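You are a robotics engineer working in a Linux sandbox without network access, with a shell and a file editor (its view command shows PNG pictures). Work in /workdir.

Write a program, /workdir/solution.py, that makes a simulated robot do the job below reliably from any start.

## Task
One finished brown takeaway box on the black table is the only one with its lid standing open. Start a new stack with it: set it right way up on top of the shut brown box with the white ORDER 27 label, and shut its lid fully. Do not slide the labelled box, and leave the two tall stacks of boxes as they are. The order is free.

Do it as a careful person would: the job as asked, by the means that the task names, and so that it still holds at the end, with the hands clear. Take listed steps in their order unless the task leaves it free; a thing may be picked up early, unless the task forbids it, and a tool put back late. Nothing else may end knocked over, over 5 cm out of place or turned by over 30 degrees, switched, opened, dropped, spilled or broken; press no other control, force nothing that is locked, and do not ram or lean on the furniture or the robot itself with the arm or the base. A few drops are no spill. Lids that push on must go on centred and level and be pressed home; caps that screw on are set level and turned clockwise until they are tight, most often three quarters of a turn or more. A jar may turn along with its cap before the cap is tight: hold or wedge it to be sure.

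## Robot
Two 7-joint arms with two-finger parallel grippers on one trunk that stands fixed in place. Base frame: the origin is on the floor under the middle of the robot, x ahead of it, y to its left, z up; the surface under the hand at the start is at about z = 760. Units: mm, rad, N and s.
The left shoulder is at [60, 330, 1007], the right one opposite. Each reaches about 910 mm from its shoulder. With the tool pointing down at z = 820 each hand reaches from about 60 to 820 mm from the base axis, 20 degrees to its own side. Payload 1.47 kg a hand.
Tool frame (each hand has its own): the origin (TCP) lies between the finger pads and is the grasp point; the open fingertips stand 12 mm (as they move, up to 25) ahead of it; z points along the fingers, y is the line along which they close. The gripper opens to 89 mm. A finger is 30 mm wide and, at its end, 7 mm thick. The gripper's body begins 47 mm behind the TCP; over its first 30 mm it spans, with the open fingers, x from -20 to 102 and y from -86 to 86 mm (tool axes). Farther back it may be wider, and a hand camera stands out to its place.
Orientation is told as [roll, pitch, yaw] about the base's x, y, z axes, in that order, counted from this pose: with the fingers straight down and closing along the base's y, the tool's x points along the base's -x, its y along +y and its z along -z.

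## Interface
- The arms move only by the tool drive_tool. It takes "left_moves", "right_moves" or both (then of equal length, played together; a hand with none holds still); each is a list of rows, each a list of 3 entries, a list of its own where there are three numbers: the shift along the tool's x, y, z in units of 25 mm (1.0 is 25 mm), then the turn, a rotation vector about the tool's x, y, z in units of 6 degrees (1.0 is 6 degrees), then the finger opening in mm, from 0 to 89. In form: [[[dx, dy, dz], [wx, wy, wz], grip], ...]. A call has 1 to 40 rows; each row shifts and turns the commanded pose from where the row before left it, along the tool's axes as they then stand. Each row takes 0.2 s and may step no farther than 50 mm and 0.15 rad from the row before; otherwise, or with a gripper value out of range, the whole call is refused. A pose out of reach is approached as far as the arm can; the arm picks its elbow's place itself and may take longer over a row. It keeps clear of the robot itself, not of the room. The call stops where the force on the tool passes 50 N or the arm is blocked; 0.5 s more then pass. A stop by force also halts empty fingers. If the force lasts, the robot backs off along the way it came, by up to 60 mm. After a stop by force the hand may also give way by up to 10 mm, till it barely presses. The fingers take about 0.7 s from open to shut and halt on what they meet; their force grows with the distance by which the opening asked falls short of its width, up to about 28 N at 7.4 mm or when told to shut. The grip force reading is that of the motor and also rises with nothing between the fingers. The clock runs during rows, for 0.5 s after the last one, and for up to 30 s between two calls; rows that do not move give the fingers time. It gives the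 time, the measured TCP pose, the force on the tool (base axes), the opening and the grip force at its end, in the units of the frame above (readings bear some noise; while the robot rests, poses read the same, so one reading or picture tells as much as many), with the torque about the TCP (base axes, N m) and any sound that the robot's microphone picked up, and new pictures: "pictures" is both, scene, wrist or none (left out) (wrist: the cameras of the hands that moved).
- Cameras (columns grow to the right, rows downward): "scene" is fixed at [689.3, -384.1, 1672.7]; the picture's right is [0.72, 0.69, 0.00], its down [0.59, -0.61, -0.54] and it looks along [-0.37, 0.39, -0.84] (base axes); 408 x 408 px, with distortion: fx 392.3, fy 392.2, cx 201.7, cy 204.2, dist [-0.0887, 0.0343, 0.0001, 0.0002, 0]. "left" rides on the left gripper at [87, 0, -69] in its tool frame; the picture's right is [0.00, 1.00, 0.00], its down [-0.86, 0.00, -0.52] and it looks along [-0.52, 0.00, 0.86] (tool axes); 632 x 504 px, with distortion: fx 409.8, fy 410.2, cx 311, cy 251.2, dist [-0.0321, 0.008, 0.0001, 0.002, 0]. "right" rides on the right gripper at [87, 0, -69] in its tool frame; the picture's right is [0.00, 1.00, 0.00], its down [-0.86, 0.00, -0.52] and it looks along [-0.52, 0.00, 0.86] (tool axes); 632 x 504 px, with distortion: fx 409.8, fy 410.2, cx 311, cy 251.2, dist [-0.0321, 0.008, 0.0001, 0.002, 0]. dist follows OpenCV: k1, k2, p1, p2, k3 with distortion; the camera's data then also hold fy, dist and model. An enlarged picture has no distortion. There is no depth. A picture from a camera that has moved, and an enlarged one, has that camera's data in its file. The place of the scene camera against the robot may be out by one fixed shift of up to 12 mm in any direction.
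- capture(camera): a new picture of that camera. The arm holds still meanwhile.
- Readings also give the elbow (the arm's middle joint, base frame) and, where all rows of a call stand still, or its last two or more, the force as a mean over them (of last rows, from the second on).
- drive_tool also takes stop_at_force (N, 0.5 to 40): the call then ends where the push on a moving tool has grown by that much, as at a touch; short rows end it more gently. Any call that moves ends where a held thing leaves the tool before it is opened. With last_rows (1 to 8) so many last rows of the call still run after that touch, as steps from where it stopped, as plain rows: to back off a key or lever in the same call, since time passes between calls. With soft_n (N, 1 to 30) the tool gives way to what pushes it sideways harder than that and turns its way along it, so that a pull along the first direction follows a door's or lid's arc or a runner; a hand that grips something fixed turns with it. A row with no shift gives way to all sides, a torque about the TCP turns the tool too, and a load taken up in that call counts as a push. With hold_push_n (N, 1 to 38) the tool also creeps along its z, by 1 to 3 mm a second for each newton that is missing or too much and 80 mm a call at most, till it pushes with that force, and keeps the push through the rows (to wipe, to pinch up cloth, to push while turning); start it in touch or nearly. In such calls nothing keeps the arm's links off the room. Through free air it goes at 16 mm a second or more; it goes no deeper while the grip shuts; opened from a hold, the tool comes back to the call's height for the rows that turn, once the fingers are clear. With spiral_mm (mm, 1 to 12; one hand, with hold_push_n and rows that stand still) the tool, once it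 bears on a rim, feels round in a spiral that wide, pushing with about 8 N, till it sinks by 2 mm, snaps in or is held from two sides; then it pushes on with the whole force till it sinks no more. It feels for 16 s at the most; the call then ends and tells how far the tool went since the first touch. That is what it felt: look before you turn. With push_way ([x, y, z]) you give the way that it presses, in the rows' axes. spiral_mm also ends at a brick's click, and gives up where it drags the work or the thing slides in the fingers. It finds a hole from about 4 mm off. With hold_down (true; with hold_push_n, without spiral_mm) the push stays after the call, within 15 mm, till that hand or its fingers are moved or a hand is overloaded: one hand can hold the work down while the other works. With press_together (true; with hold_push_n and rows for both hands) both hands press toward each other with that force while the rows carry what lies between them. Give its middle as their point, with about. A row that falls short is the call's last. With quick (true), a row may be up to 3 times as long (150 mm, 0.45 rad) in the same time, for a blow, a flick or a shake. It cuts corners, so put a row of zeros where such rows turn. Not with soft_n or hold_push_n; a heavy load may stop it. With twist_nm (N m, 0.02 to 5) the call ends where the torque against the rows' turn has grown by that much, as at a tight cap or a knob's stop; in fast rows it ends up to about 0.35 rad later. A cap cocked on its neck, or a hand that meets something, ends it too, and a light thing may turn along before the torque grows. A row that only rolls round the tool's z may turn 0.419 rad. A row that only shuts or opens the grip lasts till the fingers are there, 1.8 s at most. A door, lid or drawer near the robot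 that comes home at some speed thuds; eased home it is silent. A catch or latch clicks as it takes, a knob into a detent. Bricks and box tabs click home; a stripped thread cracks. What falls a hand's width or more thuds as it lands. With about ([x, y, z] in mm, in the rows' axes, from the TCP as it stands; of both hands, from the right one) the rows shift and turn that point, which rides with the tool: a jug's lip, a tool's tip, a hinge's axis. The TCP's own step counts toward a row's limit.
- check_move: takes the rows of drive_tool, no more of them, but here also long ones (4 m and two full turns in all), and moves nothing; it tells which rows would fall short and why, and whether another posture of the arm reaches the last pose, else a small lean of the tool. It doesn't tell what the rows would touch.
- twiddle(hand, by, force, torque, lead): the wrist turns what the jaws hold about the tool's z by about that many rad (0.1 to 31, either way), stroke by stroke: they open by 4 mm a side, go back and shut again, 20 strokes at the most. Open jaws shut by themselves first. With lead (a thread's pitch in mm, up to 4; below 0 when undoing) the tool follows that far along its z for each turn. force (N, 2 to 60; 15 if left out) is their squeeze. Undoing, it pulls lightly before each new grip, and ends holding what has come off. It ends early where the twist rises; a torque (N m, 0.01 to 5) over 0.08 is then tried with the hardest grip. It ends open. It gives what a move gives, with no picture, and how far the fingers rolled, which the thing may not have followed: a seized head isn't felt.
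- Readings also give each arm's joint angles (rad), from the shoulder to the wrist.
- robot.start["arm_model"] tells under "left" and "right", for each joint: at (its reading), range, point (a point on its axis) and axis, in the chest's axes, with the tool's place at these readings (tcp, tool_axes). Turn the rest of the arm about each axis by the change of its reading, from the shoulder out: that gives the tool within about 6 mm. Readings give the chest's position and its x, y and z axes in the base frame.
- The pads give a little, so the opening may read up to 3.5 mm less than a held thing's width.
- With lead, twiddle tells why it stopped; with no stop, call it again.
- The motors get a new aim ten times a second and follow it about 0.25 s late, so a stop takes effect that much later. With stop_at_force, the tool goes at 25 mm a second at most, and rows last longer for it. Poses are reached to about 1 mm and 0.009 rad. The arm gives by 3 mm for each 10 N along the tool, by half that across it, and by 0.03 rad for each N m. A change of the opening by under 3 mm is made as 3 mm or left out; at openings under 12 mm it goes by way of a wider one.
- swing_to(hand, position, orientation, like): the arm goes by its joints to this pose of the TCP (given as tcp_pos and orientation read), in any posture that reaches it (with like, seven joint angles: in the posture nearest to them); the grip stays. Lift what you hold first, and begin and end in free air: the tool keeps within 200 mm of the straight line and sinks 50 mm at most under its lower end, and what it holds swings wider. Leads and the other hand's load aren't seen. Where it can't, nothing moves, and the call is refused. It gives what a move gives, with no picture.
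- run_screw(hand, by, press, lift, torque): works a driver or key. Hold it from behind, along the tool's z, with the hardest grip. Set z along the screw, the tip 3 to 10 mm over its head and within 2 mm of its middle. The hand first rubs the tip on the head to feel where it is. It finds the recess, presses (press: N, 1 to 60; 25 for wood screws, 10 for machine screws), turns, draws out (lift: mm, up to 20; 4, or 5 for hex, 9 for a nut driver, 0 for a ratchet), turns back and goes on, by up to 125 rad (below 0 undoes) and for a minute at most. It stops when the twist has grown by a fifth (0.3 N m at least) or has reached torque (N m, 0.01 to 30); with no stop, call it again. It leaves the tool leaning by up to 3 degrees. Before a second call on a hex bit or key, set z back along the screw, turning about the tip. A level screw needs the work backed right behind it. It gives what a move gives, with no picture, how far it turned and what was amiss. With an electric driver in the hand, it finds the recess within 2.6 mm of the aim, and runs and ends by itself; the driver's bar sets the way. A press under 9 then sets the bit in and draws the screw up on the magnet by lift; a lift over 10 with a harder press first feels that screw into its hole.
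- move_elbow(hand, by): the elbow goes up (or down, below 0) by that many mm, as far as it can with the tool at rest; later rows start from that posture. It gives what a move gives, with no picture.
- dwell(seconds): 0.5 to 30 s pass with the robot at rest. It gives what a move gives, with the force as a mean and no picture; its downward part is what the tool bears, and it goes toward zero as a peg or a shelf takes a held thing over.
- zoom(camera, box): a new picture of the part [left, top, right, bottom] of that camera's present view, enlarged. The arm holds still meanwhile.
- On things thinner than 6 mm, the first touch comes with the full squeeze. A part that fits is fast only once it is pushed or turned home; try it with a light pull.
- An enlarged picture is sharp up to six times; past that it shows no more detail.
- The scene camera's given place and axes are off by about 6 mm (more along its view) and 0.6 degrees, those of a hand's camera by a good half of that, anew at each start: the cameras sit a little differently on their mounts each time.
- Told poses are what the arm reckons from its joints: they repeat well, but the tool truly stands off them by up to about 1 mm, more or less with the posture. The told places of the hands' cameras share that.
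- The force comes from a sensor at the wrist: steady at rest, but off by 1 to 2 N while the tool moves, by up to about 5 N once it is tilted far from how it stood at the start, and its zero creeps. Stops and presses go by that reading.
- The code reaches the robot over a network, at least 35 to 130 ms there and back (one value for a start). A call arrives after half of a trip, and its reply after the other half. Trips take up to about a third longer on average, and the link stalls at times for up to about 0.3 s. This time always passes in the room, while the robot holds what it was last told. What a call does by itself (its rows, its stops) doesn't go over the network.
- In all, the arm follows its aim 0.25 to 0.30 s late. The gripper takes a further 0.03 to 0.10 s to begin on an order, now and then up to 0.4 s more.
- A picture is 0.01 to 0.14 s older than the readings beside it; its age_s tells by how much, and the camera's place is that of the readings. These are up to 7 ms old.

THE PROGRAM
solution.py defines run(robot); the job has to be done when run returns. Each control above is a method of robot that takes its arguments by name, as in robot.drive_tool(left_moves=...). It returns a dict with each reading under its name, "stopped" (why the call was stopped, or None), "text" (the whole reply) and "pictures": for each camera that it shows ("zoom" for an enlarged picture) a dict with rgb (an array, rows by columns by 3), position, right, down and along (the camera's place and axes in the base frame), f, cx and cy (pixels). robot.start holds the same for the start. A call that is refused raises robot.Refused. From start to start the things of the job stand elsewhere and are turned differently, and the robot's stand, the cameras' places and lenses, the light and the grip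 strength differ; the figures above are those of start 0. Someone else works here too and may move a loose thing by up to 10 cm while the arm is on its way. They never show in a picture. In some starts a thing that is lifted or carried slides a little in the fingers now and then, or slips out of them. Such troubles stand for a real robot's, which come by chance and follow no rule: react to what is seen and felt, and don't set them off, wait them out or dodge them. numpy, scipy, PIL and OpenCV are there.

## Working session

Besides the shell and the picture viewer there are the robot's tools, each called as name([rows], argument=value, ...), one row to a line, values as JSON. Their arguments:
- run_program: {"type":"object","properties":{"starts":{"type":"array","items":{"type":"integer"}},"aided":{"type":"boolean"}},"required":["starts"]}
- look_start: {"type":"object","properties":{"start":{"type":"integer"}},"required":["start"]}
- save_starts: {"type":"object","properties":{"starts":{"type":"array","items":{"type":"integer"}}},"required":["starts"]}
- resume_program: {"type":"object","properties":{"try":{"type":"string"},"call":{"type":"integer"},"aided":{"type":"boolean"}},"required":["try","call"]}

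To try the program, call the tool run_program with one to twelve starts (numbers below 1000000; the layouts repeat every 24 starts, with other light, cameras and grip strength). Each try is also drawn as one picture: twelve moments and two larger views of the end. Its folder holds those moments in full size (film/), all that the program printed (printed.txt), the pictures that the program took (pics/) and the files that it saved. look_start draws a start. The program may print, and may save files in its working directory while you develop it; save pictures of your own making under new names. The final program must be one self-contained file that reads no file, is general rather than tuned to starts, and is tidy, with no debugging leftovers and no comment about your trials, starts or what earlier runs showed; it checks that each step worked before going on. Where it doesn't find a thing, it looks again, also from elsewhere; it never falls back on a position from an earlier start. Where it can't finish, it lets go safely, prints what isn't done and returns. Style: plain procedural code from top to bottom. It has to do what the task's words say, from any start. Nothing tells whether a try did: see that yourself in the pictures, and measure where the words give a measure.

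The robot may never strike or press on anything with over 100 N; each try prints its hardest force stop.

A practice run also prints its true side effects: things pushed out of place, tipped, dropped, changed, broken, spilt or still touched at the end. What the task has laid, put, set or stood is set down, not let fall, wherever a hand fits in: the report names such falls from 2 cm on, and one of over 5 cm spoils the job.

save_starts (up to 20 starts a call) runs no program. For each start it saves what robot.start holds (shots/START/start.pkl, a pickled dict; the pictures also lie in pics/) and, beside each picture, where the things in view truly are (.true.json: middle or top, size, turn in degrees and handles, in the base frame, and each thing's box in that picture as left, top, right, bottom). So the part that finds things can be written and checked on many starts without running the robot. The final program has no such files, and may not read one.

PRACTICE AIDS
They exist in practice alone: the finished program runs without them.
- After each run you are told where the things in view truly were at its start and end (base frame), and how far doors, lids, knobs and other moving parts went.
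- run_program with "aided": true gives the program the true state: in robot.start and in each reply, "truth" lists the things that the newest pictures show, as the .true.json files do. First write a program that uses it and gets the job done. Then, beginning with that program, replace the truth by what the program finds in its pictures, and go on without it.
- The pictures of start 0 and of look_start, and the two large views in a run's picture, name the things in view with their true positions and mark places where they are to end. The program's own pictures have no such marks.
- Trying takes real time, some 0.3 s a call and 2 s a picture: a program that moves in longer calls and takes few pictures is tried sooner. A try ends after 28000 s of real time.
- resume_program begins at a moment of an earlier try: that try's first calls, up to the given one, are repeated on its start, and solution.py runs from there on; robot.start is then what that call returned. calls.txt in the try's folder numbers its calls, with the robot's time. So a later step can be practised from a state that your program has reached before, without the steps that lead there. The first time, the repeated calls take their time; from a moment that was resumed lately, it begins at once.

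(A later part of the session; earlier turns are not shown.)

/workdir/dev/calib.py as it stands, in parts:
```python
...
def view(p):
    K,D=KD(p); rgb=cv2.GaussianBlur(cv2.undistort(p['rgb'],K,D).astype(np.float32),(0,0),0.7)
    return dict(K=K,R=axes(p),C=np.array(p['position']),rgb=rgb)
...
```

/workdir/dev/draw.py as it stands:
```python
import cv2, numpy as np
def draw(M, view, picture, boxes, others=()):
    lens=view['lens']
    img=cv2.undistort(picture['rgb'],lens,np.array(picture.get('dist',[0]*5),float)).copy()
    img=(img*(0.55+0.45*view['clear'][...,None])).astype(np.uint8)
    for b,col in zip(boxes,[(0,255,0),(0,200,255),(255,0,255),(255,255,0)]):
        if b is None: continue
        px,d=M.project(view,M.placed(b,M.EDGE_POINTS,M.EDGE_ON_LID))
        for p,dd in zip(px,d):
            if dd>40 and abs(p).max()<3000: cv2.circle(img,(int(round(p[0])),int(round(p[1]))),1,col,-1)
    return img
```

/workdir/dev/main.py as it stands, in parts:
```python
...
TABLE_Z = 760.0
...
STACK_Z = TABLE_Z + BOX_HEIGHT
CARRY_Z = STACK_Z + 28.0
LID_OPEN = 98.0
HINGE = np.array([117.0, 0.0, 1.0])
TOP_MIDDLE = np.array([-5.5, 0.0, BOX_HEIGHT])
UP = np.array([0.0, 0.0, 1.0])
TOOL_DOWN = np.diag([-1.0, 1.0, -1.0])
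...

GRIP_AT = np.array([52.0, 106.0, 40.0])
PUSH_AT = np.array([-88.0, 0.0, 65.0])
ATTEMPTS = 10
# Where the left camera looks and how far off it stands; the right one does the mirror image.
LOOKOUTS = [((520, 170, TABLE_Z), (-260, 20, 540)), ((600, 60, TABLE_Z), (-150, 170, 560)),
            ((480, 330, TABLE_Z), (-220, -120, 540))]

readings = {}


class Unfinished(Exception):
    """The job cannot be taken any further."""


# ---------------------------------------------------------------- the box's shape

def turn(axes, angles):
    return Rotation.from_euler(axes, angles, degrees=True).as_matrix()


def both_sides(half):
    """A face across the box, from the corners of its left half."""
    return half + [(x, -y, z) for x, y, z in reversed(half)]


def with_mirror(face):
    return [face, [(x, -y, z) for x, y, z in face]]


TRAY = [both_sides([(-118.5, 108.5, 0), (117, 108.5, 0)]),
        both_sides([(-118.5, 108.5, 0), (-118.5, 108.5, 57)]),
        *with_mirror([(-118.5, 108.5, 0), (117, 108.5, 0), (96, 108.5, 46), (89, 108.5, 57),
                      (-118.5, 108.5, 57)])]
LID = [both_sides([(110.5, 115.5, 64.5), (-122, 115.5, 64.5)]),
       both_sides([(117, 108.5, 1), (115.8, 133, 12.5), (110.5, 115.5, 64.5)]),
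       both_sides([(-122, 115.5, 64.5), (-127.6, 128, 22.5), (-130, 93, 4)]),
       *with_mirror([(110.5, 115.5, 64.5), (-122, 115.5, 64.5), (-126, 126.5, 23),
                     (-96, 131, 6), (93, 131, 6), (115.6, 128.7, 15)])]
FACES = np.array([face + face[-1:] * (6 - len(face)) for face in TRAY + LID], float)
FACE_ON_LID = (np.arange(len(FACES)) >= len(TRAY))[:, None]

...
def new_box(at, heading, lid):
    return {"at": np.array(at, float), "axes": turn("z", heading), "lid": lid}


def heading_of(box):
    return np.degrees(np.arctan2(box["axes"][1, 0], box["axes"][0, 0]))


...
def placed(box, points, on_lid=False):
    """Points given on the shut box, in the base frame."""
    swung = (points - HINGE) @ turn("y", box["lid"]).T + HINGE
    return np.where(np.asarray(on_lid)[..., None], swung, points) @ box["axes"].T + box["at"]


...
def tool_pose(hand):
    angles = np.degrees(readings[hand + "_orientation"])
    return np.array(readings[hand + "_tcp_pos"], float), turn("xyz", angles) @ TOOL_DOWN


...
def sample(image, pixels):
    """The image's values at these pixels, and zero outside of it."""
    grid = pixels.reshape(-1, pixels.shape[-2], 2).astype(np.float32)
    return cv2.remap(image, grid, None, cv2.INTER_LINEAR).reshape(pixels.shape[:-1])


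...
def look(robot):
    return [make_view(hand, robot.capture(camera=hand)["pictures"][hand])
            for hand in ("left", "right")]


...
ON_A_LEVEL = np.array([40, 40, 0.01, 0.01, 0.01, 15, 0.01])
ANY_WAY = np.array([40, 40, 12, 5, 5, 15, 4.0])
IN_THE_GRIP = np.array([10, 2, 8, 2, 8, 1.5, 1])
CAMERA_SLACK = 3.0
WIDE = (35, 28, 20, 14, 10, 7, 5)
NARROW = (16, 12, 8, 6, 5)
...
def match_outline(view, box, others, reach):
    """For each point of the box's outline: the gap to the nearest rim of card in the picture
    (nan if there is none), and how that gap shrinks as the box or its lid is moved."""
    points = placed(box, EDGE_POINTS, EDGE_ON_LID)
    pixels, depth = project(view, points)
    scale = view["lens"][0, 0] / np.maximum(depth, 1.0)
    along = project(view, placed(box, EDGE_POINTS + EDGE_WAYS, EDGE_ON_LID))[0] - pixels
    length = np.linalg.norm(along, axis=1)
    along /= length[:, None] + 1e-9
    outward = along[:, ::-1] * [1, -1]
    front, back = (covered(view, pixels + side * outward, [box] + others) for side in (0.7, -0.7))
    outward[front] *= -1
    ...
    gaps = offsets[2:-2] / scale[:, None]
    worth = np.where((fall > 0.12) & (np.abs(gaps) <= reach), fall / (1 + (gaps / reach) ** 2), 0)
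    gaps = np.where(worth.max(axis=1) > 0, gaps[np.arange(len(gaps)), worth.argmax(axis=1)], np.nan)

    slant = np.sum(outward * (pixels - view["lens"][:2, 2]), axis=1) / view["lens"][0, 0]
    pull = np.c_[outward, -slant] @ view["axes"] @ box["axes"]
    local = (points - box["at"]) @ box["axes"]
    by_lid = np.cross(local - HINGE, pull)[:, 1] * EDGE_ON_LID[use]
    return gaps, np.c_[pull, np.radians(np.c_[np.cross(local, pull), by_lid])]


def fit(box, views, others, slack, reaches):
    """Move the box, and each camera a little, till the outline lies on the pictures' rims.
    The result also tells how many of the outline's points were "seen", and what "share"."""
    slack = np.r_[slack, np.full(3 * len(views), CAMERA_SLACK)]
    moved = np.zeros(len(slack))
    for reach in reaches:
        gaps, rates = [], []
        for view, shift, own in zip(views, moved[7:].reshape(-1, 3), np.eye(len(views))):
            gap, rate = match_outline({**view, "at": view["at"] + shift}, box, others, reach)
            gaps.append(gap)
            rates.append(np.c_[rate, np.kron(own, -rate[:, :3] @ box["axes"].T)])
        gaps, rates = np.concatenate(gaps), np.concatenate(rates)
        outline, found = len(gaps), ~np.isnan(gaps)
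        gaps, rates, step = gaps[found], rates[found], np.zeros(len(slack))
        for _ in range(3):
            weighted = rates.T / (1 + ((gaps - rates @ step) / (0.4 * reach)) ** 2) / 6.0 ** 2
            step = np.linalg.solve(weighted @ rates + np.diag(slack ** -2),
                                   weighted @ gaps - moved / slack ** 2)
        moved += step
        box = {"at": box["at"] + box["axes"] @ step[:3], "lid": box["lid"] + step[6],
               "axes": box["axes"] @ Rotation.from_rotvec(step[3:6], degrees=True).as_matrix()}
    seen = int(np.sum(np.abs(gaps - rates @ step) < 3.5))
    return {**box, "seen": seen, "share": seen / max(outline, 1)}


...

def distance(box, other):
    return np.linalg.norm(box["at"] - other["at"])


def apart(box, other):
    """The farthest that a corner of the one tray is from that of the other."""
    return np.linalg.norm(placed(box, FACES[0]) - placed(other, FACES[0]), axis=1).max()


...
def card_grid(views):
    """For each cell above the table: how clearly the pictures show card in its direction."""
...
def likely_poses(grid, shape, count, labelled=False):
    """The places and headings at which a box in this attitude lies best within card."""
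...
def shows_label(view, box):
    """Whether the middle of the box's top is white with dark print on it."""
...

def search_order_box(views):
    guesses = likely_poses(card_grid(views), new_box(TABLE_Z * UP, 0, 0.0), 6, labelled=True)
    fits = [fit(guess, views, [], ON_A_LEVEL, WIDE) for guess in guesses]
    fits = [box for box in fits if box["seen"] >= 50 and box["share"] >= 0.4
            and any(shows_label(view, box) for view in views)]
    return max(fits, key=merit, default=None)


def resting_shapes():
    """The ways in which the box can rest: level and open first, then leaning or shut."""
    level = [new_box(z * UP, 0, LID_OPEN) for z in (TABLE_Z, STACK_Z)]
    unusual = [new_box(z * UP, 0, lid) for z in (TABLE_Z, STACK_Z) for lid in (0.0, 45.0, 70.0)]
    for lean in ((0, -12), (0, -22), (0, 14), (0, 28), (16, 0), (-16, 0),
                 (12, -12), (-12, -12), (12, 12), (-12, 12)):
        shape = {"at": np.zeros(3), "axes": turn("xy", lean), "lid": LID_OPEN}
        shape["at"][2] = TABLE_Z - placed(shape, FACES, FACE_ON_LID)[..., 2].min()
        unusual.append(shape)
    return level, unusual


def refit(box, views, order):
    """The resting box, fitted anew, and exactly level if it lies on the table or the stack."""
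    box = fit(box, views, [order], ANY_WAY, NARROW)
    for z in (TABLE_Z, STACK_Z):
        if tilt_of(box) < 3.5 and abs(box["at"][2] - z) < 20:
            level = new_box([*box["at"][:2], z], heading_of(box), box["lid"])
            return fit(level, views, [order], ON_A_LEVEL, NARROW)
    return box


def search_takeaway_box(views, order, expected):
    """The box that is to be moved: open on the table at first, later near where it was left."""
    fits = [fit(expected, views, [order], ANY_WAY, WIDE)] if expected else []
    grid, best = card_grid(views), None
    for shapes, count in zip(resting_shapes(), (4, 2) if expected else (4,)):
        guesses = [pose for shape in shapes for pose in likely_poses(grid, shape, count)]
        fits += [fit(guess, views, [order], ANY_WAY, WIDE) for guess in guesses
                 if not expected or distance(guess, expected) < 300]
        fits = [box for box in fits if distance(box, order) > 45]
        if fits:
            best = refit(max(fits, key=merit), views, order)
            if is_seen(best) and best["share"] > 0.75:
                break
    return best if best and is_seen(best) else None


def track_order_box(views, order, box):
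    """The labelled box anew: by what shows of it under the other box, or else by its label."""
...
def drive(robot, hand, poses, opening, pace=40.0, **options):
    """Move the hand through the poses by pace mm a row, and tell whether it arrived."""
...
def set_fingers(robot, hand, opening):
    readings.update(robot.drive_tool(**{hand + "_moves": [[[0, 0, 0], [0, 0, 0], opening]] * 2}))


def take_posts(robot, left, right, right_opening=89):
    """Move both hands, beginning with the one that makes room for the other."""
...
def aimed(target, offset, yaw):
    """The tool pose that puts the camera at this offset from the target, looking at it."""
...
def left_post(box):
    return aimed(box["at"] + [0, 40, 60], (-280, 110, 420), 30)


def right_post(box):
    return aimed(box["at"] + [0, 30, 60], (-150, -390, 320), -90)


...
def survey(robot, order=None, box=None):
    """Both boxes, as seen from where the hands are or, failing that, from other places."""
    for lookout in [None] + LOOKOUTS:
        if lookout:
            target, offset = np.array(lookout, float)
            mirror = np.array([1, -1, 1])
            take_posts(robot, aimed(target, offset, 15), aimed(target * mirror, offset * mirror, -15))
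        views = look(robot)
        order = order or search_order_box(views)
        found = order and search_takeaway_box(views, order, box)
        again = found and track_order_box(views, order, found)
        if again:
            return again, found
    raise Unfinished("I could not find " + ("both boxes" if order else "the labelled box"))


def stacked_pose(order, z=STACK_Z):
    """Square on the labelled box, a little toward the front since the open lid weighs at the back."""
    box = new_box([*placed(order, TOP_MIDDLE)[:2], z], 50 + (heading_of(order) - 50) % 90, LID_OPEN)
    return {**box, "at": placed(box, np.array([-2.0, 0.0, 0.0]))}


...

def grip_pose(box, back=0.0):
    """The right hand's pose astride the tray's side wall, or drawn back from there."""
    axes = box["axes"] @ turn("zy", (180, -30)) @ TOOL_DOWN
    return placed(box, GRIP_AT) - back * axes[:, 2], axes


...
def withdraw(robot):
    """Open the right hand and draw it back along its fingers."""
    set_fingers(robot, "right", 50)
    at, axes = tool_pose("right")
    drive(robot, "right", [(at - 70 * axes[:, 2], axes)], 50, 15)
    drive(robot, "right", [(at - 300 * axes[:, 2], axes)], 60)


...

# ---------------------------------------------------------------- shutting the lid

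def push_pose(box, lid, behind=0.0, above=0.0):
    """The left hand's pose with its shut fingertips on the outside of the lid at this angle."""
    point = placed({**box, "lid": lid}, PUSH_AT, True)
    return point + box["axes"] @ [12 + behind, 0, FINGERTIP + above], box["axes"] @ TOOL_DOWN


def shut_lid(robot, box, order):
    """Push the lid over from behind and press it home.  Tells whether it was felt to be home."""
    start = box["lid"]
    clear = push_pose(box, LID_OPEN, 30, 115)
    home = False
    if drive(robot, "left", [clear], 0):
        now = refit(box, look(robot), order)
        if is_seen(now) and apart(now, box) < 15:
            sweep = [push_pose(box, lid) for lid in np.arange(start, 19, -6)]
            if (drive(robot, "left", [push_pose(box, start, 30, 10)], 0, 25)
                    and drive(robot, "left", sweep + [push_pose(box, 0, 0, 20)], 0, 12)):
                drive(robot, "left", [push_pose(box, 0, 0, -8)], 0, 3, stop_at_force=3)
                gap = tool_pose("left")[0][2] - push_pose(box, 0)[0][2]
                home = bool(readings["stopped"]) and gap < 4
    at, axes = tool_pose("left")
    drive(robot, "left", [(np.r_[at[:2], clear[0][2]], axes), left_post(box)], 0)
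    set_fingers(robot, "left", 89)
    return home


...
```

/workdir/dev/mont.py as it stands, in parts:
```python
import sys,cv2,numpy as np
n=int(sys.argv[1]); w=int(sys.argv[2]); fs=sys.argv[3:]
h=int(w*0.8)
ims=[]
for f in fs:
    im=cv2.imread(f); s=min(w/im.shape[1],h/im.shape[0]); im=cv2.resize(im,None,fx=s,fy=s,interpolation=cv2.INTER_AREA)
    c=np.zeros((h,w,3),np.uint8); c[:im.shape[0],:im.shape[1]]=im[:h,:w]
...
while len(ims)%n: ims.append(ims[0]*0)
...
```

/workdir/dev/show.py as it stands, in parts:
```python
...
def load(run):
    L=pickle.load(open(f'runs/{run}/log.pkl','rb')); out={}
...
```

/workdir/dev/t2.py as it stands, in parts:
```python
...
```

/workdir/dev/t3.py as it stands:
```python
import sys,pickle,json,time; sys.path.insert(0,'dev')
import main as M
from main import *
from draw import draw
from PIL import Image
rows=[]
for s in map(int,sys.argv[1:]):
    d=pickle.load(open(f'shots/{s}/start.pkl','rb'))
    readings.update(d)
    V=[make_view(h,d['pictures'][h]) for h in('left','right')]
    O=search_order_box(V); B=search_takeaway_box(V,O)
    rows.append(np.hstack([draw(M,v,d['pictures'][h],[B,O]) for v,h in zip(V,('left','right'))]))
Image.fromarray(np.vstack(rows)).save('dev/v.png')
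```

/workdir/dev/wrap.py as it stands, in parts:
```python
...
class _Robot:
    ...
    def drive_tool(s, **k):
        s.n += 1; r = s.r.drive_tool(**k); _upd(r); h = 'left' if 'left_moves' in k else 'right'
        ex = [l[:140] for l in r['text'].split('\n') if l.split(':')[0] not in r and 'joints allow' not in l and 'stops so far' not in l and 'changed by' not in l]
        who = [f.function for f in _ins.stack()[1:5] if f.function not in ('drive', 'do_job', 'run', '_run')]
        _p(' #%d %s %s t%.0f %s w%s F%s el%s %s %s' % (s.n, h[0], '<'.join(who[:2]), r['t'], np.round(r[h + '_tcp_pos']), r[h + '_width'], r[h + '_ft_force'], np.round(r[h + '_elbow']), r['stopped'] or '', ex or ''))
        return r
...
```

```bash
cd /workdir; python3 - <<'E'
import json,glob,collections,numpy as np,pickle
N=collections.defaultdict(list)
for s in range(24):
    th=[]
    for c in ['scene','right','left']: th+=json.load(open(f'shots/{s}/pics/000_{c}.true.json'))['things']
    b=[t for t in th if t['name']=='takeaway box'][0]['centre']
    for t in th:
        if 'centre' in t: N[t['name']].append((s,(np.array(t['centre'])-[b[0],b[1],0]).round().tolist(),t.get('size')))
for k,v in N.items(): print(k,len(v),v[0])
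E
python3 dev/mont.py 3 420 shots/2/pics/000_scene.png shots/12/pics/000_scene.png shots/0/pics/000_scene.png shots/2/pics/000_right.png shots/15/pics/000_right.png shots/18/pics/000_right.png
```

```text
takeaway box 72 (0, [0.0, 0.0, 789.0], [234.0, 219.0, 58.0])
box lid 120 (0, [0.0, 181.0, 874.0], None)
cardboard scrap 24 (2, [-89.0, -279.0, 761.0], [38.0, 44.0, 2.0])
cardboard disc 30 (2, [-30.0, -265.0, 761.0], [16.0, 16.0, 2.0])
sleeve of 6 oz foam cups 21 (2, [189.0, -297.0, 975.0], [72.0, 72.0, 430.0])
order box 24 (3, [-20.0, 361.0, 789.0], [234.0, 219.0, 58.0])
kitchen roll pack 9 (4, [327.0, 384.0, 1060.0], [204.0, 103.0, 200.0])
purple toilet roll pack 3 (4, [361.0, 165.0, 1045.0], [182.0, 92.0, 190.0])
rubber ball 3 (15, [55.0, -294.0, 782.0], [45.0, 45.0, 45.0])
phone 3 (15, [92.0, -231.0, 765.0], [76.0, 162.0, 9.0])
```

View /workdir/dev/v.png

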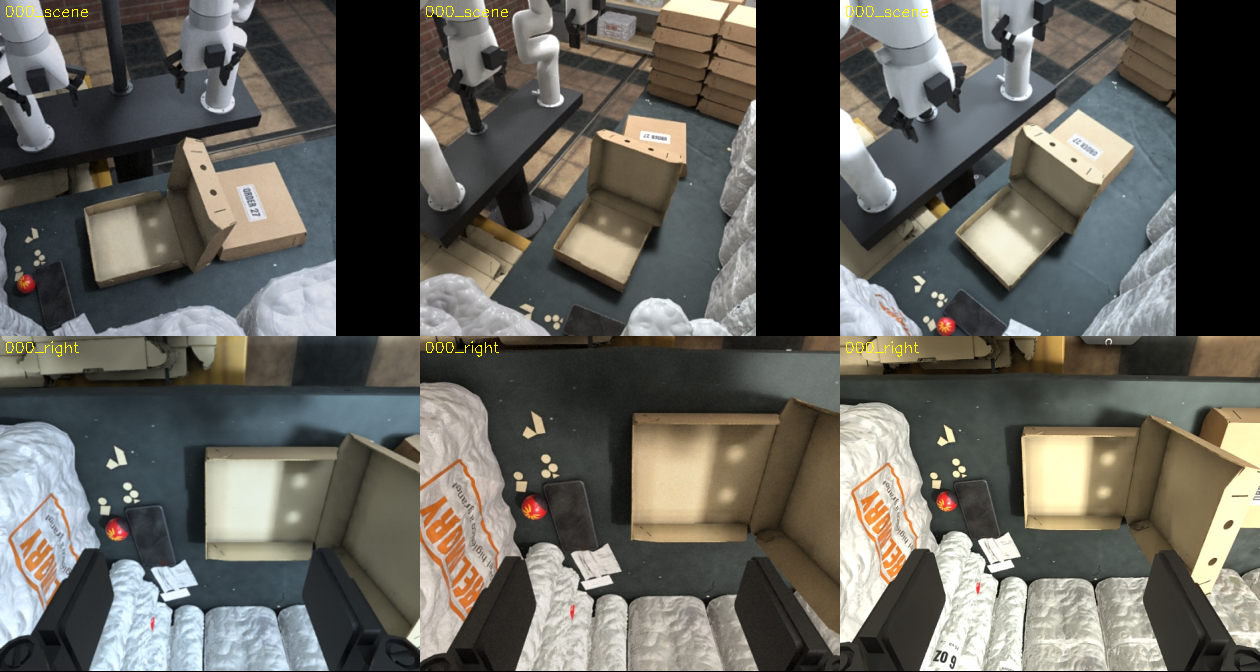

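```bash
cd /workdir; python3 - <<'E'
s=open('dev/main.py').read()
def rep(a,b,n=1):
    global s
    assert s.count(a)>=1,a
    s=s.replace(a,b)
def block(a,b,new):
    global s
    i=s.index(a); j=s.index(b,i); s=s[:i]+new+s[j:]
rep('HINGE = np.array([117.0, 0.0, 1.0])','HINGE = np.array([117.0, 0.0, 0.0])')
rep('both_sides([(117, 108.5, 1), (115.8','both_sides([(117, 108.5, 0), (115.8')
rep('CARRY_Z = STACK_Z + 28.0','CARRY_Z = STACK_Z + 32.0')
rep('IN_THE_GRIP = np.array([10, 2, 8, 2, 8, 1.5, 1])','IN_THE_GRIP = np.array([4, 1, 2, 1.5, 8, 1.5, 1])')
rep('''    (nan if there is none), and how that gap shrinks as the box or its lid is moved."""''',
'''    (nan if there is none), and how that gap shrinks as the box or its lid is moved.
    Points at which card stands against card tell nothing and are left out."""''')
rep('''    return gaps, np.c_[pull, np.radians(np.c_[np.cross(local, pull), by_lid])]
''','''    rates = np.c_[pull, np.radians(np.c_[np.cross(local, pull), by_lid])]
    telling = ~np.isnan(gaps) | (sample(view["card"], pixels + 4 * outward) <= 0)
    return gaps[telling], rates[telling]
''')
block('    seen = int(np.sum(np.abs(gaps - rates @ step) < 3.5))','def distance','''    misses = np.abs(gaps - rates @ step)
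    seen = int(np.sum(misses < 3.5))
    share = seen / max(outline, 1)
    return {**box, "seen": seen, "share": share, "merit": share * np.sum(np.exp(-misses / 3))}


def best_of(fits):
    return max(fits, key=lambda box: box["merit"], default=None)


def is_seen(box):
    return box["seen"] >= 60 and box["share"] >= 0.65


''')
rep('''    The result also tells how many of the outline's points were "seen", and what "share"."""''',
'''    The result also tells how many of the outline's points were "seen" there, what "share" of
    the outline these are, and the fit's "merit" against other fits."""''')
block('def search_order_box(views):','def resting_shapes','''def search_order_box(views):
    guesses = likely_poses(card_grid(views), new_box(TABLE_Z * UP, 0, 0.0), 6, labelled=True)
    fits = [fit(guess, views, [], ON_A_LEVEL, WIDE) for guess in guesses]
    best = best_of(box for box in fits if box["seen"] >= 50 and box["share"] >= 0.5
                   and any(shows_label(view, box) for view in views))
    if not best:
        return None
    other_way = new_box(placed(best, TOP_MIDDLE * [2, 0, 0]), heading_of(best) + 180, 0.0)
    return best_of(fit(box, views, [], ON_A_LEVEL, NARROW) for box in (best, other_way))


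''')
rep('refit(max(fits, key=merit), views, order)','refit(best_of(fits), views, order)')
rep('''    box = fit(box, views, [order], ANY_WAY, NARROW)
    for z''','''    box = fit(box, views, [order], ANY_WAY, WIDE)
    for z''')
rep('best["share"] > 0.75','best["share"] > 0.8')
rep('''(-280, 110, 420), 30)''','''(-250, 110, 420), 30)''')
rep('''aimed(box["at"] + [0, 30, 60], (-150, -390, 320), -90)''','''aimed(box["at"] + [0, 30, 60], (-250, -290, 370), -30)''')
rep('''        again = found and track_order_box(views, order, found)
        if again:
            return again, found
''','''        if found:
            return track_order_box(views, order, found) or order, found
''')
block('def grip_pose(box, back=0.0):','# ---------------------------------------------------------------- shutting','''GRIP_AT = np.array([52.0, 106.0, 40.0])
GRIP_AXES = turn("zy", (180, -30)) @ TOOL_DOWN
HOVER = 290.0


def grip_pose(box, back=0.0):
    """The right hand's pose astride the tray's side wall, or drawn back from there."""
    axes = box["axes"] @ GRIP_AXES
    return placed(box, GRIP_AT) - back * axes[:, 2], axes


def box_at_hand():
    """Where the box is if the right hand holds it as it was gripped."""
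    at, axes = tool_pose("right")
    axes = axes @ GRIP_AXES.T
    return {"at": at - axes @ GRIP_AT, "axes": axes, "lid": LID_OPEN}


def is_holding():
    return 0.7 < readings["right_width"] < 5


def withdraw(robot, by=HOVER):
    """Open the right hand and draw it back along its fingers."""
    set_fingers(robot, "right", 50)
    at, axes = tool_pose("right")
    drive(robot, "right", [(at - min(by, 70) * axes[:, 2], axes)], 50, 15)
    drive(robot, "right", [(at - by * axes[:, 2], axes)], 60)


def take_hold(robot, box, order):
    """Close in on the wall in stages, checking that the box stays put, and pinch it.
    Tells whether it is held; if not, the hand has drawn back."""
    if box["lid"] < 80:
        raise Unfinished("its lid has fallen over the wall by which I carry it")
    take_posts(robot, left_post(box), grip_pose(box, HOVER), 60)
    back = HOVER
    for nearer, pace, options in ((120, 30, {}), (60, 15, {}), (0, 5, {"stop_at_force": 3})):
        before, box = box, refit(box, look(robot), order)
        if not is_seen(box) or apart(box, before) > 25:
            break
        if not drive(robot, "right", [grip_pose(box, nearer)], 60, pace, **options):
            back = nearer + 30
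            break
        back = nearer
    else:
        now = refit(box, look(robot), order)
        if is_seen(now) and apart(now, box) < 15:
            set_fingers(robot, "right", 0)
            if is_holding():
                return True
    withdraw(robot, HOVER - back)
    return False


def carry(robot, box, goal, pace=10.0, **options):
    """Move the hand so that the box in it, which is now at box, comes to the goal."""
    if is_holding():
        at, axes = tool_pose("right")
        swing = goal["axes"] @ box["axes"].T
        drive(robot, "right", [(goal["at"] + swing @ (at - box["at"]), swing @ axes)], 0, pace, **options)


def lower(robot, depth):
    """Lower the held box by up to this much, and tell whether it was felt to land."""
    at, axes = tool_pose("right")
    drive(robot, "right", [(at - depth * UP, axes)], 0, 3, stop_at_force=3)
    return is_holding() and bool(readings["stopped"])


def level_in_the_air(box):
    return new_box([*box["at"][:2], CARRY_Z], heading_of(box), box["lid"])


def set_on_stack(robot, order):
    """Carry the held box over the labelled one in legs, levelling it where it has slid in the
    fingers, and lower it.  Tells whether it rests there."""
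    box = box_at_hand()
    carry(robot, box, {**box, "at": box["at"] + 30 * UP})
    carry(robot, box_at_hand(), level_in_the_air(box))
    if is_holding():
        drive(robot, "left", [left_post(order)], 89)
    for _ in range(12):
        if not is_holding():
            break
        views = look(robot)
        box = fit(box_at_hand(), views, [order], IN_THE_GRIP, WIDE)
        order = track_order_box(views, order, box)
        if not order:
            break
        goal = stacked_pose(order, CARRY_Z)
        if apart(box, level_in_the_air(box)) > 12:
            carry(robot, box, level_in_the_air(box))
        elif distance(box, goal) > 220:
            carry(robot, box, {**goal, "at": (box["at"] + goal["at"]) / 2})
        else:
            carry(robot, box, goal)
            if apart(box, goal) < 15 and is_holding():
                if lower(robot, CARRY_Z - STACK_Z + 15) and box_at_hand()["at"][2] < STACK_Z + 22:
                    return True
                carry(robot, box_at_hand(), level_in_the_air(box_at_hand()))
    return False


def move_box(robot, box, order):
    """One go at setting the box on the labelled one.  Gives where the box should be now."""
    if not take_hold(robot, box, order):
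        return box
    if not set_on_stack(robot, order) and is_holding():
        carry(robot, box_at_hand(), {**box, "at": np.r_[box["at"][:2], CARRY_Z]})
        lower(robot, CARRY_Z - TABLE_Z + 10)
    left_at = box_at_hand()
    withdraw(robot)
    drive(robot, "left", [left_post(left_at)], 89)
    if distance(left_at, order) < 200:
        drive(robot, "right", [right_post(stacked_pose(order))], 89)
    return left_at


''')
rep('''GRIP_AT = np.array([52.0, 106.0, 40.0])
PUSH_AT = np.array([-88.0, 0.0, 65.0])
''','')
rep('''def push_pose(box''','''PUSH_AT = np.array([-88.0, 0.0, 65.0])


def push_pose(box''')
rep('''    drive(robot, "left", [(np.r_[at[:2], clear[0][2]], axes), left_post(box)], 0)
''','''    drive(robot, "left", [(np.r_[at[:2], min(at[2] + 110, clear[0][2])], axes), left_post(box)], 0)
''')
rep('''            at, axes = tool_pose("right")
            drive(robot, "right", [(at - 150 * UP, axes)], 0, 4, stop_at_force=3)
''','''            lower(robot, CARRY_Z - TABLE_Z + 10)
''')
open('dev/main.py','w').write(s)
E
sed -i "s/_p(' #%d/np.set_printoptions(suppress=True); _p(' #%d/; s/r\['stopped'\] or ''/(r['stopped'] or '')[15:75]/" dev/wrap.py; python3 dev/t2.py
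```

```text
Traceback (most recent call last):
  File "/workdir/dev/t2.py", line 12, in <module>
    B=search_takeaway_box(V,O)
TypeError: search_takeaway_box() missing 1 required positional argument: 'expected'
```

```bash
cd /workdir; sed -i 's/search_takeaway_box(V,O)/search_takeaway_box(V,O,None)/' dev/t2.py dev/t3.py; python3 dev/t2.py; cat dev/main.py dev/wrap.py > solution.py
```

```text
0 order [ 3.3 -3.6] 180.2 147 0.98 0.97 | box [ 3.1 -4.4  0. ] 89.9 0.0 99.4 346 0.99 t 1.2
1 order [-3.5  0.1] -0.1 173 0.99 1.0 | box [-4.7 -1.1  0. ] 90.1 0.0 99.1 313 0.99 t 1.1
2 order [ 2.5 -5.4] 0.7 101 0.91 0.98 | box [ 2.  -3.9  0. ] 89.9 0.0 98.0 266 0.93 t 1.1
3 order [-1.4  3.2] -0.1 177 0.99 1.0 | box [-2.5  1.9  0. ] 90.0 0.0 99.0 301 0.96 t 1.2
4 order [-0.8 -7.4] 180.2 119 0.98 0.98 | box [-1.3 -6.2  0. ] 90.1 0.0 97.9 239 1.0 t 1.2
5 order [ 3.  -5.6] 0.3 157 0.98 1.0 | box [ 3.9 -4.   0. ] 90.3 0.0 98.0 334 0.99 t 1.2
6 order [-0.7 -1.9] -0.1 167 0.99 1.0 | box [-0.8  0.6 -0. ] 90.2 0.0 98.1 380 1.0 t 1.1
7 order [-0. -3.] 180.1 144 0.97 0.97 | box [-0.2 -0.4 -0. ] 90.3 0.0 98.0 252 0.99 t 0.8
8 order [-0.1  2.9] -0.1 172 0.99 1.0 | box [-1.8  2.4 -0. ] 89.7 0.0 98.3 316 0.99 t 1.0
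9 order [-1.7 -0.3] 0.4 142 0.99 0.99 | box [ 1.  -1.8  0. ] 90.0 0.0 99.0 344 0.99 t 0.9
10 order [ 0.5 -1.2] 0.1 158 0.95 1.0 | box [ 0.6 -3.  -0. ] 89.9 0.0 99.2 309 0.98 t 0.9
11 order [ 0.9 -1.6] -0.1 152 0.98 1.0 | box [-1.9 -1.5 -0. ] 89.5 0.0 99.1 327 0.97 t 0.6
12 order [-3.2 -6.1] 180.4 183 0.97 0.97 | box [-3.5 -5.1 -0. ] 89.9 0.0 98.7 289 0.99 t 0.6
13 order [-9.9  1.3] 179.8 133 0.97 0.98 | box [-3.8 -8.4  0. ] 89.1 0.0 100.2 248 0.89 t 0.6
14 order [-5.1 -3.7] 0.3 149 1.0 1.0 | box [-3.8 -2.7  0. ] 90.1 0.0 97.8 261 0.99 t 0.6
15 order [6.4 3.7] 180.0 133 0.98 0.98 | box [2.9 3.6 0. ] 89.9 0.0 98.5 246 1.0 t 0.6
16 order [ 3.4 -3.3] 0.4 157 0.99 1.0 | box [ 2.4 -3.5 -0. ] 90.0 0.0 98.9 318 0.98 t 0.6
17 order [-6.3  0.9] -0.5 150 1.0 1.0 | box [-5.1 -1.6  0. ] 89.9 0.0 98.3 306 1.0 t 0.6
18 order [1.9 0.9] 0.3 152 0.97 0.99 | box [ 0.2 -3.9 -0. ] 89.5 0.0 99.9 276 0.91 t 0.7
19 order [-0.5 -2.4] -0.0 172 0.99 1.0 | box [-1.5 -3.2  0. ] 90.0 0.0 98.6 290 0.99 t 0.6
20 order [0.4 1.7] -0.3 148 1.0 1.0 | box [-2.4  1.1  0. ] 90.1 0.0 98.0 292 1.0 t 0.6
21 order [-2.3 -0.7] 0.2 181 0.99 1.0 | box [-2.5 -2.   0. ] 89.8 0.0 98.5 319 0.99 t 0.6
22 order [-1.4  1.8] 0.6 139 0.99 1.0 | box [ 1.5  1.8 -0. ] 90.1 0.0 98.4 293 0.98 t 0.6
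23 order [ 2.2 -2.8] -0.0 164 1.0 1.0 | box [ 1.2 -1.   0. ] 89.9 0.0 98.0 301 1.0 t 0.6
```

run_program(starts=[0,2,15,20], aided=true)

```text
start 0: the program ran to its end; ended at 67 s after 46 calls; force stops 0; side effects: none; picture: runs/010_start0/film.png
truly, at the start (base frame, mm): takeaway box middle [470.0, -131.0, 789.0], turned 90.0 degrees; box lid middle [470.0, 50.0, 874.0], turned to 98.0 degrees (shut 0.0, open 98.0)
truly, at the end (base frame, mm): takeaway box middle [453.0, 235.0, 853.0], turned 90.0 degrees; box lid middle [453.0, 231.0, 872.0], turned to -0.0 degrees (shut 0.0, open 98.0)
truly, parts that move: box lid turns from 0 (shut) to 98 (open) degrees: 98 at the start, -0 to 98 on the way, -0 at the end; tray right corner tab turns from 90 (shut) to 0 (open) degrees: -0.1 at the start, -0.1 to -0.1 on the way, -0.1 at the end; box lid turns from 0 (shut) to 98 (open) degrees: 98 at the start, 98 to 98 on the way, 98 at the end; box lid turns from 0 (shut) to 98 (open) degrees: -0 at the start, -0 to -0 on the way, -0 at the end; tray right corner tab turns from 90 (shut) to 0 (open) degrees: -0.1 at the start, -0.1 to -0.1 on the way, -0.1 at the end; tray right corner tab turns from 90 (shut) to 0 (open) degrees: -0 at the start, -0 to -0 on the way, -0 at the end; tray right corner tab turns from 90 (shut) to 0 (open) degrees: -0 at the start, -0 to -0 on the way, -0 at the end; tray right corner tab turns from 90 (shut) to 0 (open) degrees: 0.3 at the start, 0.3 to 0.3 on the way, 0.3 at the end
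Done: the box stands on the labelled box with its lid shut.

start 2: the program ran to its end; ended at 77 s after 57 calls; force stops 0; side effects: near box lid is still touched; near box was dropped, not set down; takeaway box was let fall 24 cm into its place; picture: runs/010_start2/film.png
truly, at the start (base frame, mm): takeaway box middle [520.0, -81.0, 789.0], turned 90.0 degrees; box lid middle [520.0, 100.0, 874.0], turned to 98.0 degrees (shut 0.0, open 98.0); box lid middle [523.0, 253.0, 808.0], turned to -0.0 degrees (shut 0.0, open 98.0); cardboard scrap middle [431.0, -360.0, 761.0], turned -90.0 degrees; cardboard disc middle [490.0, -346.0, 761.0], turned -90.0 degrees; cardboard disc middle [506.0, -336.0, 761.0], turned -90.0 degrees; sleeve of 6 oz foam cups middle [709.0, -378.0, 975.0], turned -90.0 degrees; cardboard scrap middle [522.0, -332.0, 761.0], turned -90.0 degrees; cardboard disc middle [518.0, -350.0, 761.0], turned -90.0 degrees
truly, at the end (base frame, mm): takeaway box middle [348.0, -269.0, 791.0], turned 150.0 degrees; box lid middle [183.0, -180.0, 859.0], turned to 98.0 degrees (shut 0.0, open 98.0)
truly, parts that move: box lid turns from 0 (shut) to 98 (open) degrees: 98 at the start, 98 to 98 on the way, 98 at the end; box lid turns from 0 (shut) to 98 (open) degrees: -0 at the start, -0 to -0 on the way, -0 at the end; tray right corner tab turns from 90 (shut) to 0 (open) degrees: -0.1 at the start, -0.1 to -0.1 on the way, -0.1 at the end; box lid turns from 0 (shut) to 98 (open) degrees: 98 at the start, 94.7 to 98 on the way, 98 at the end; tray right corner tab turns from 90 (shut) to 0 (open) degrees: -0.1 at the start, -0.1 to -0.1 on the way, -0.1 at the end; tray right corner tab turns from 90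 (shut) to 0 (open) degrees: -0 at the start, -0 to -0 on the way, -0 at the end; tray right corner tab turns from 90 (shut) to 0 (open) degrees: -0 at the start, -0 to -0 on the way, -0 at the end; tray right corner tab turns from 90 (shut) to 0 (open) degrees: 0.3 at the start, 0.3 to 0.3 on the way, 0.3 at the end
Not done: the box is not stacked and shut; I could not find both boxes

start 15: the program ran to its end; ended at 64 s after 46 calls; force stops 0; side effects: none; picture: runs/010_start15/film.png
truly, at the start (base frame, mm): takeaway box middle [470.0, -181.0, 789.0], turned 90.0 degrees; box lid middle [470.0, 0.0, 874.0], turned to 98.0 degrees (shut 0.0, open 98.0); box lid middle [450.0, 184.0, 808.0], turned to -0.0 degrees (shut 0.0, open 98.0); sleeve of 6 oz foam cups middle [659.0, -478.0, 975.0], turned -90.0 degrees; cardboard scrap middle [381.0, -460.0, 761.0], turned -90.0 degrees; cardboard disc middle [440.0, -446.0, 761.0], turned -90.0 degrees; cardboard disc middle [456.0, -436.0, 761.0], turned -90.0 degrees; cardboard scrap middle [472.0, -432.0, 761.0], turned -90.0 degrees; cardboard disc middle [468.0, -450.0, 761.0], turned -90.0 degrees; rubber ball middle [525.0, -475.0, 782.0], turned -138.0 degrees; phone middle [562.0, -412.0, 765.0], turned -83.0 degrees; cardboard disc middle [472.0, -501.0, 761.0], turned -90.0 degrees; kitchen roll pack middle [797.0, 203.0, 1060.0], turned -91.0 degrees; cardboard scrap middle [494.0, -499.0, 761.0], turned -90.0 degrees; sleeve of 6 oz foam cups middle [727.0, -449.0, 945.0], turned -90.0 degrees; kitchen roll pack middle [800.0, 200.0, 1260.0], turned -90.0 degrees
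truly, at the end (base frame, mm): takeaway box middle [454.0, 185.0, 853.0], turned 89.0 degrees; box lid middle [454.0, 181.0, 872.0], turned to -0.0 degrees (shut 0.0, open 98.0)
truly, parts that move: box lid turns from 0 (shut) to 98 (open) degrees: 98 at the start, 98 to 98 on the way, 98 at the end; box lid turns from 0 (shut) to 98 (open) degrees: -0 at the start, -0 to -0 on the way, -0 at the end; tray right corner tab turns from 90 (shut) to 0 (open) degrees: -0.1 at the start, -0.1 to -0.1 on the way, -0.1 at the end; box lid turns from 0 (shut) to 98 (open) degrees: 98 at the start, -0 to 98 on the way, -0 at the end; tray right corner tab turns from 90 (shut) to 0 (open) degrees: -0.1 at the start, -0.1 to -0.1 on the way, -0.1 at the end; tray right corner tab turns from 90 (shut) to 0 (open) degrees: -0 at the start, -0 to -0 on the way, -0 at the end; tray right corner tab turns from 90 (shut) to 0 (open) degrees: -0 at the start, -0 to -0 on the way, -0 at the end; tray right corner tab turns from 90 (shut) to 0 (open) degrees: 0.3 at the start, 0.3 to 0.3 on the way, 0.3 at the end
Done: the box stands on the labelled box with its lid shut.

start 20: the program ran to its end; ended at 78 s after 61 calls; force stops 0; side effects: none; picture: runs/010_start20/film.png
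truly, at the start (base frame, mm): takeaway box middle [470.0, -81.0, 789.0], turned 90.0 degrees; box lid middle [470.0, 100.0, 874.0], turned to 98.0 degrees (shut 0.0, open 98.0); box lid middle [450.0, 284.0, 808.0], turned to -0.0 degrees (shut 0.0, open 98.0); sleeve of 6 oz foam cups middle [659.0, -378.0, 975.0], turned -90.0 degrees
truly, at the end (base frame, mm): takeaway box middle [450.0, 286.0, 853.0], turned 89.0 degrees; box lid middle [450.0, 282.0, 872.0], turned to -0.0 degrees (shut 0.0, open 98.0)
truly, parts that move: box lid turns from 0 (shut) to 98 (open) degrees: 98 at the start, 98 to 98 on the way, 98 at the end; box lid turns from 0 (shut) to 98 (open) degrees: -0 at the start, -0 to -0 on the way, -0 at the end; tray right corner tab turns from 90 (shut) to 0 (open) degrees: -0.1 at the start, -0.1 to -0.1 on the way, -0.1 at the end; box lid turns from 0 (shut) to 98 (open) degrees: 98 at the start, -0 to 98 on the way, -0 at the end; tray right corner tab turns from 90 (shut) to 0 (open) degrees: -0.1 at the start, -0.1 to -0.1 on the way, -0.1 at the end; tray right corner tab turns from 90 (shut) to 0 (open) degrees: -0 at the start, -0 to -0 on the way, -0 at the end; tray right corner tab turns from 90 (shut) to 0 (open) degrees: -0 at the start, -0 to -0 on the way, -0 at the end; tray right corner tab turns from 90 (shut) to 0 (open) degrees: 0.3 at the start, 0.3 to 0.3 on the way, 0.3 at the end
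Done: the box stands on the labelled box with its lid shut.
```

```bash
cd /workdir; cut -c1-230 runs/010_start2/log.txt | sed -n 10,200p
```

```text
refit<take_hold: [524.2 -83.3 789. ] h89.9 t0.0 l98.8 n140 s0.97 (0.1s) || T [520.0, -81.0, 789.0] 90.0 tilt 0 lid 98.0 ord [523. 256.]
 #13 r take_hold<move_box t13 [419. -30. 800.] w60.1 F[-0.1, 0.5, -0.7] el[ 135. -242. 1281.]  
refit<take_hold: [524.3 -83.4 789. ] h89.9 t0.0 l98.8 n136 s0.97 (0.1s) || T [520.0, -81.0, 789.0] 90.0 tilt 0 lid 98.0 ord [523. 256.]
 #16 r set_fingers<take_hold t14 [418. -31. 800.] w2.1 F[-0.3, 0.6, -0.7] el[ 134. -242. 1282.]  
 #17 r carry<set_on_stack t16 [418. -31. 830.] w2.1 F[-0.3, 0.4, -1.8] el[ 122. -266. 1291.]  
 #18 r carry<set_on_stack t18 [418. -30. 896.] w2.1 F[-0.2, 0.8, -1.5] el[  97. -315. 1302.]  
 #19 l set_on_stack<move_box t20 [ 360.  394. 1167.] w88.8 F[0.8, -1.5, 0.3] el[ -38.  464. 1254.]  
fit<set_on_stack: [524.7 -82.1 885.1] h90.1 t2.3 l98.1 n81 s1.00 (0.0s) || T [523.0, -80.0, 880.0] 90.0 tilt 4 lid 98.0 ord [523. 256.]
track_order_box<set_on_stack: [527.5 255.  789. ] h87.1 t0.0 l0.0 n138 s0.99 (0.0s) || T [523.0, -80.0, 880.0] 90.0 tilt 4 lid 98.0 ord [523. 256.]
 #22 r carry<set_on_stack t23 [420.  84. 896.] w0.0 F[0.0, 0.8, -0.9] el[ 115. -245. 1287.] 12 (right hand): the held thing left the tool; the commanded 
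 #23 r set_fingers<withdraw t25 [421.  84. 896.] w50.4 F[-0.1, 0.5, -1.0] el[ 115. -245. 1287.]  
 #24 r withdraw<move_box t26 [420.  48. 956.] w50.4 F[0.0, 1.0, -1.6] el[  98. -302. 1301.]  
 #25 r withdraw<move_box t29 [ 415.  -66. 1144.] w59.6 F[0.0, 0.6, -1.7] el[  47. -408. 1294.]  
 #26 l move_box t31 [ 359.  173. 1263.] w88.8 F[0.9, -0.6, 0.3] el[  12.  413. 1289.]  
search_takeaway_box<survey: None (3.0s) || T [404.0, -98.0, 993.0] 93.0 tilt 39 lid 98.0 ord [523. 256.]
 #29 l take_posts<survey t36 [ 339.  195. 1221.] w88.8 F[0.4, -0.4, 0.0] el[  18.  403. 1293.]  
 #30 r take_posts<survey t39 [ 340. -195. 1223.] w88.8 F[-0.1, 0.1, -1.1] el[  59. -451. 1279.]  
search_takeaway_box<survey: None (1.8s) || T [322.0, -243.0, 1052.0] 165.0 tilt 42 lid 98.0 ord [523. 256.]
 #33 l take_posts<survey t43 [ 512.  208. 1232.] w88.8 F[1.6, -0.9, -0.4] el[ 245.  307. 1239.]  
 #34 r take_posts<survey t45 [ 513. -208. 1230.] w88.8 F[-0.3, -0.1, -1.3] el[ 253. -365. 1231.]  
search_takeaway_box<survey: [514.8 237.4 824.9] h174.5 t15.0 l98.0 n94 s0.82 (3.5s) || T [521.0, -281.0, 1072.0] 166.0 tilt 40 lid 98.0 ord [523. 256.]
track_order_box<survey: [525.5 254.2 789. ] h86.4 t0.0 l0.0 n124 s1.00 (0.0s) || T [521.0, -281.0, 1072.0] 166.0 tilt 40 lid 98.0 ord [523. 256.]
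 #37 l take_posts<take_hold t52 [ 344.  376. 1203.] w88.8 F[0.7, -0.7, 0.2] el[ -40.  428. 1270.]  
 #38 r take_posts<take_hold t53 [ 520. -187. 1222.] w60.1 F[-0.7, -0.1, -0.9] el[ 277. -323. 1211.]  
refit<take_hold: [516.5 219.1 829.2] h173.2 t12.4 l91.7 n80 s0.43 (0.0s) || T [516.0, -256.0, 1061.0] 166.0 tilt 42 lid 98.0 ord [523. 256.]
 #41 r set_fingers<withdraw t54 [ 520. -187. 1222.] w50.0 F[-0.5, 0.1, -1.0] el[ 277. -323. 1211.]  
 #42 r withdraw<take_hold t56 [ 520. -187. 1222.] w50.0 F[-0.3, 0.0, -1.0] el[ 277. -323. 1211.]  
 #43 r withdraw<take_hold t57 [ 520. -188. 1222.] w60.1 F[-0.9, 0.0, -0.9] el[ 272. -331. 1216.]  
search_takeaway_box<survey: None (2.0s) || T [516.0, -257.0, 1061.0] 167.0 tilt 42 lid 98.0 ord [523. 256.]
 #46 r take_posts<survey t62 [ 340. -196. 1223.] w88.8 F[-0.4, 0.0, -0.8] el[  -4. -216. 1275.]  
 #47 l take_posts<survey t64 [ 340.  195. 1223.] w88.8 F[0.4, -0.5, 0.1] el[   9.  384. 1295.]  
search_takeaway_box<survey: None (2.6s) || T [310.0, -235.0, 1046.0] 164.0 tilt 40 lid 98.0 ord [523. 256.]
 #50 l take_posts<survey t68 [ 511.  209. 1232.] w88.8 F[0.4, -1.1, 1.3] el[ 244.  311. 1240.]  
 #51 r take_posts<survey t71 [ 513. -207. 1231.] w88.8 F[-0.5, 0.3, -0.1] el[ 250. -356. 1234.]  
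search_takeaway_box<survey: None (2.6s) || T [347.0, -270.0, 792.0] 150.0 tilt 8 lid 98.0 ord [523. 256.]
 #54 l take_posts<survey t76 [ 332.  240. 1221.] w88.8 F[0.5, -0.4, -0.3] el[  20.  380. 1298.]  
 #55 r take_posts<survey t77 [ 331. -241. 1221.] w88.8 F[-0.5, -0.3, 0.4] el[   0. -220. 1277.]  
search_takeaway_box<survey: None (2.7s) || T [348.0, -269.0, 791.0] 150.0 tilt 6 lid 98.0 ord [523. 256.]
```

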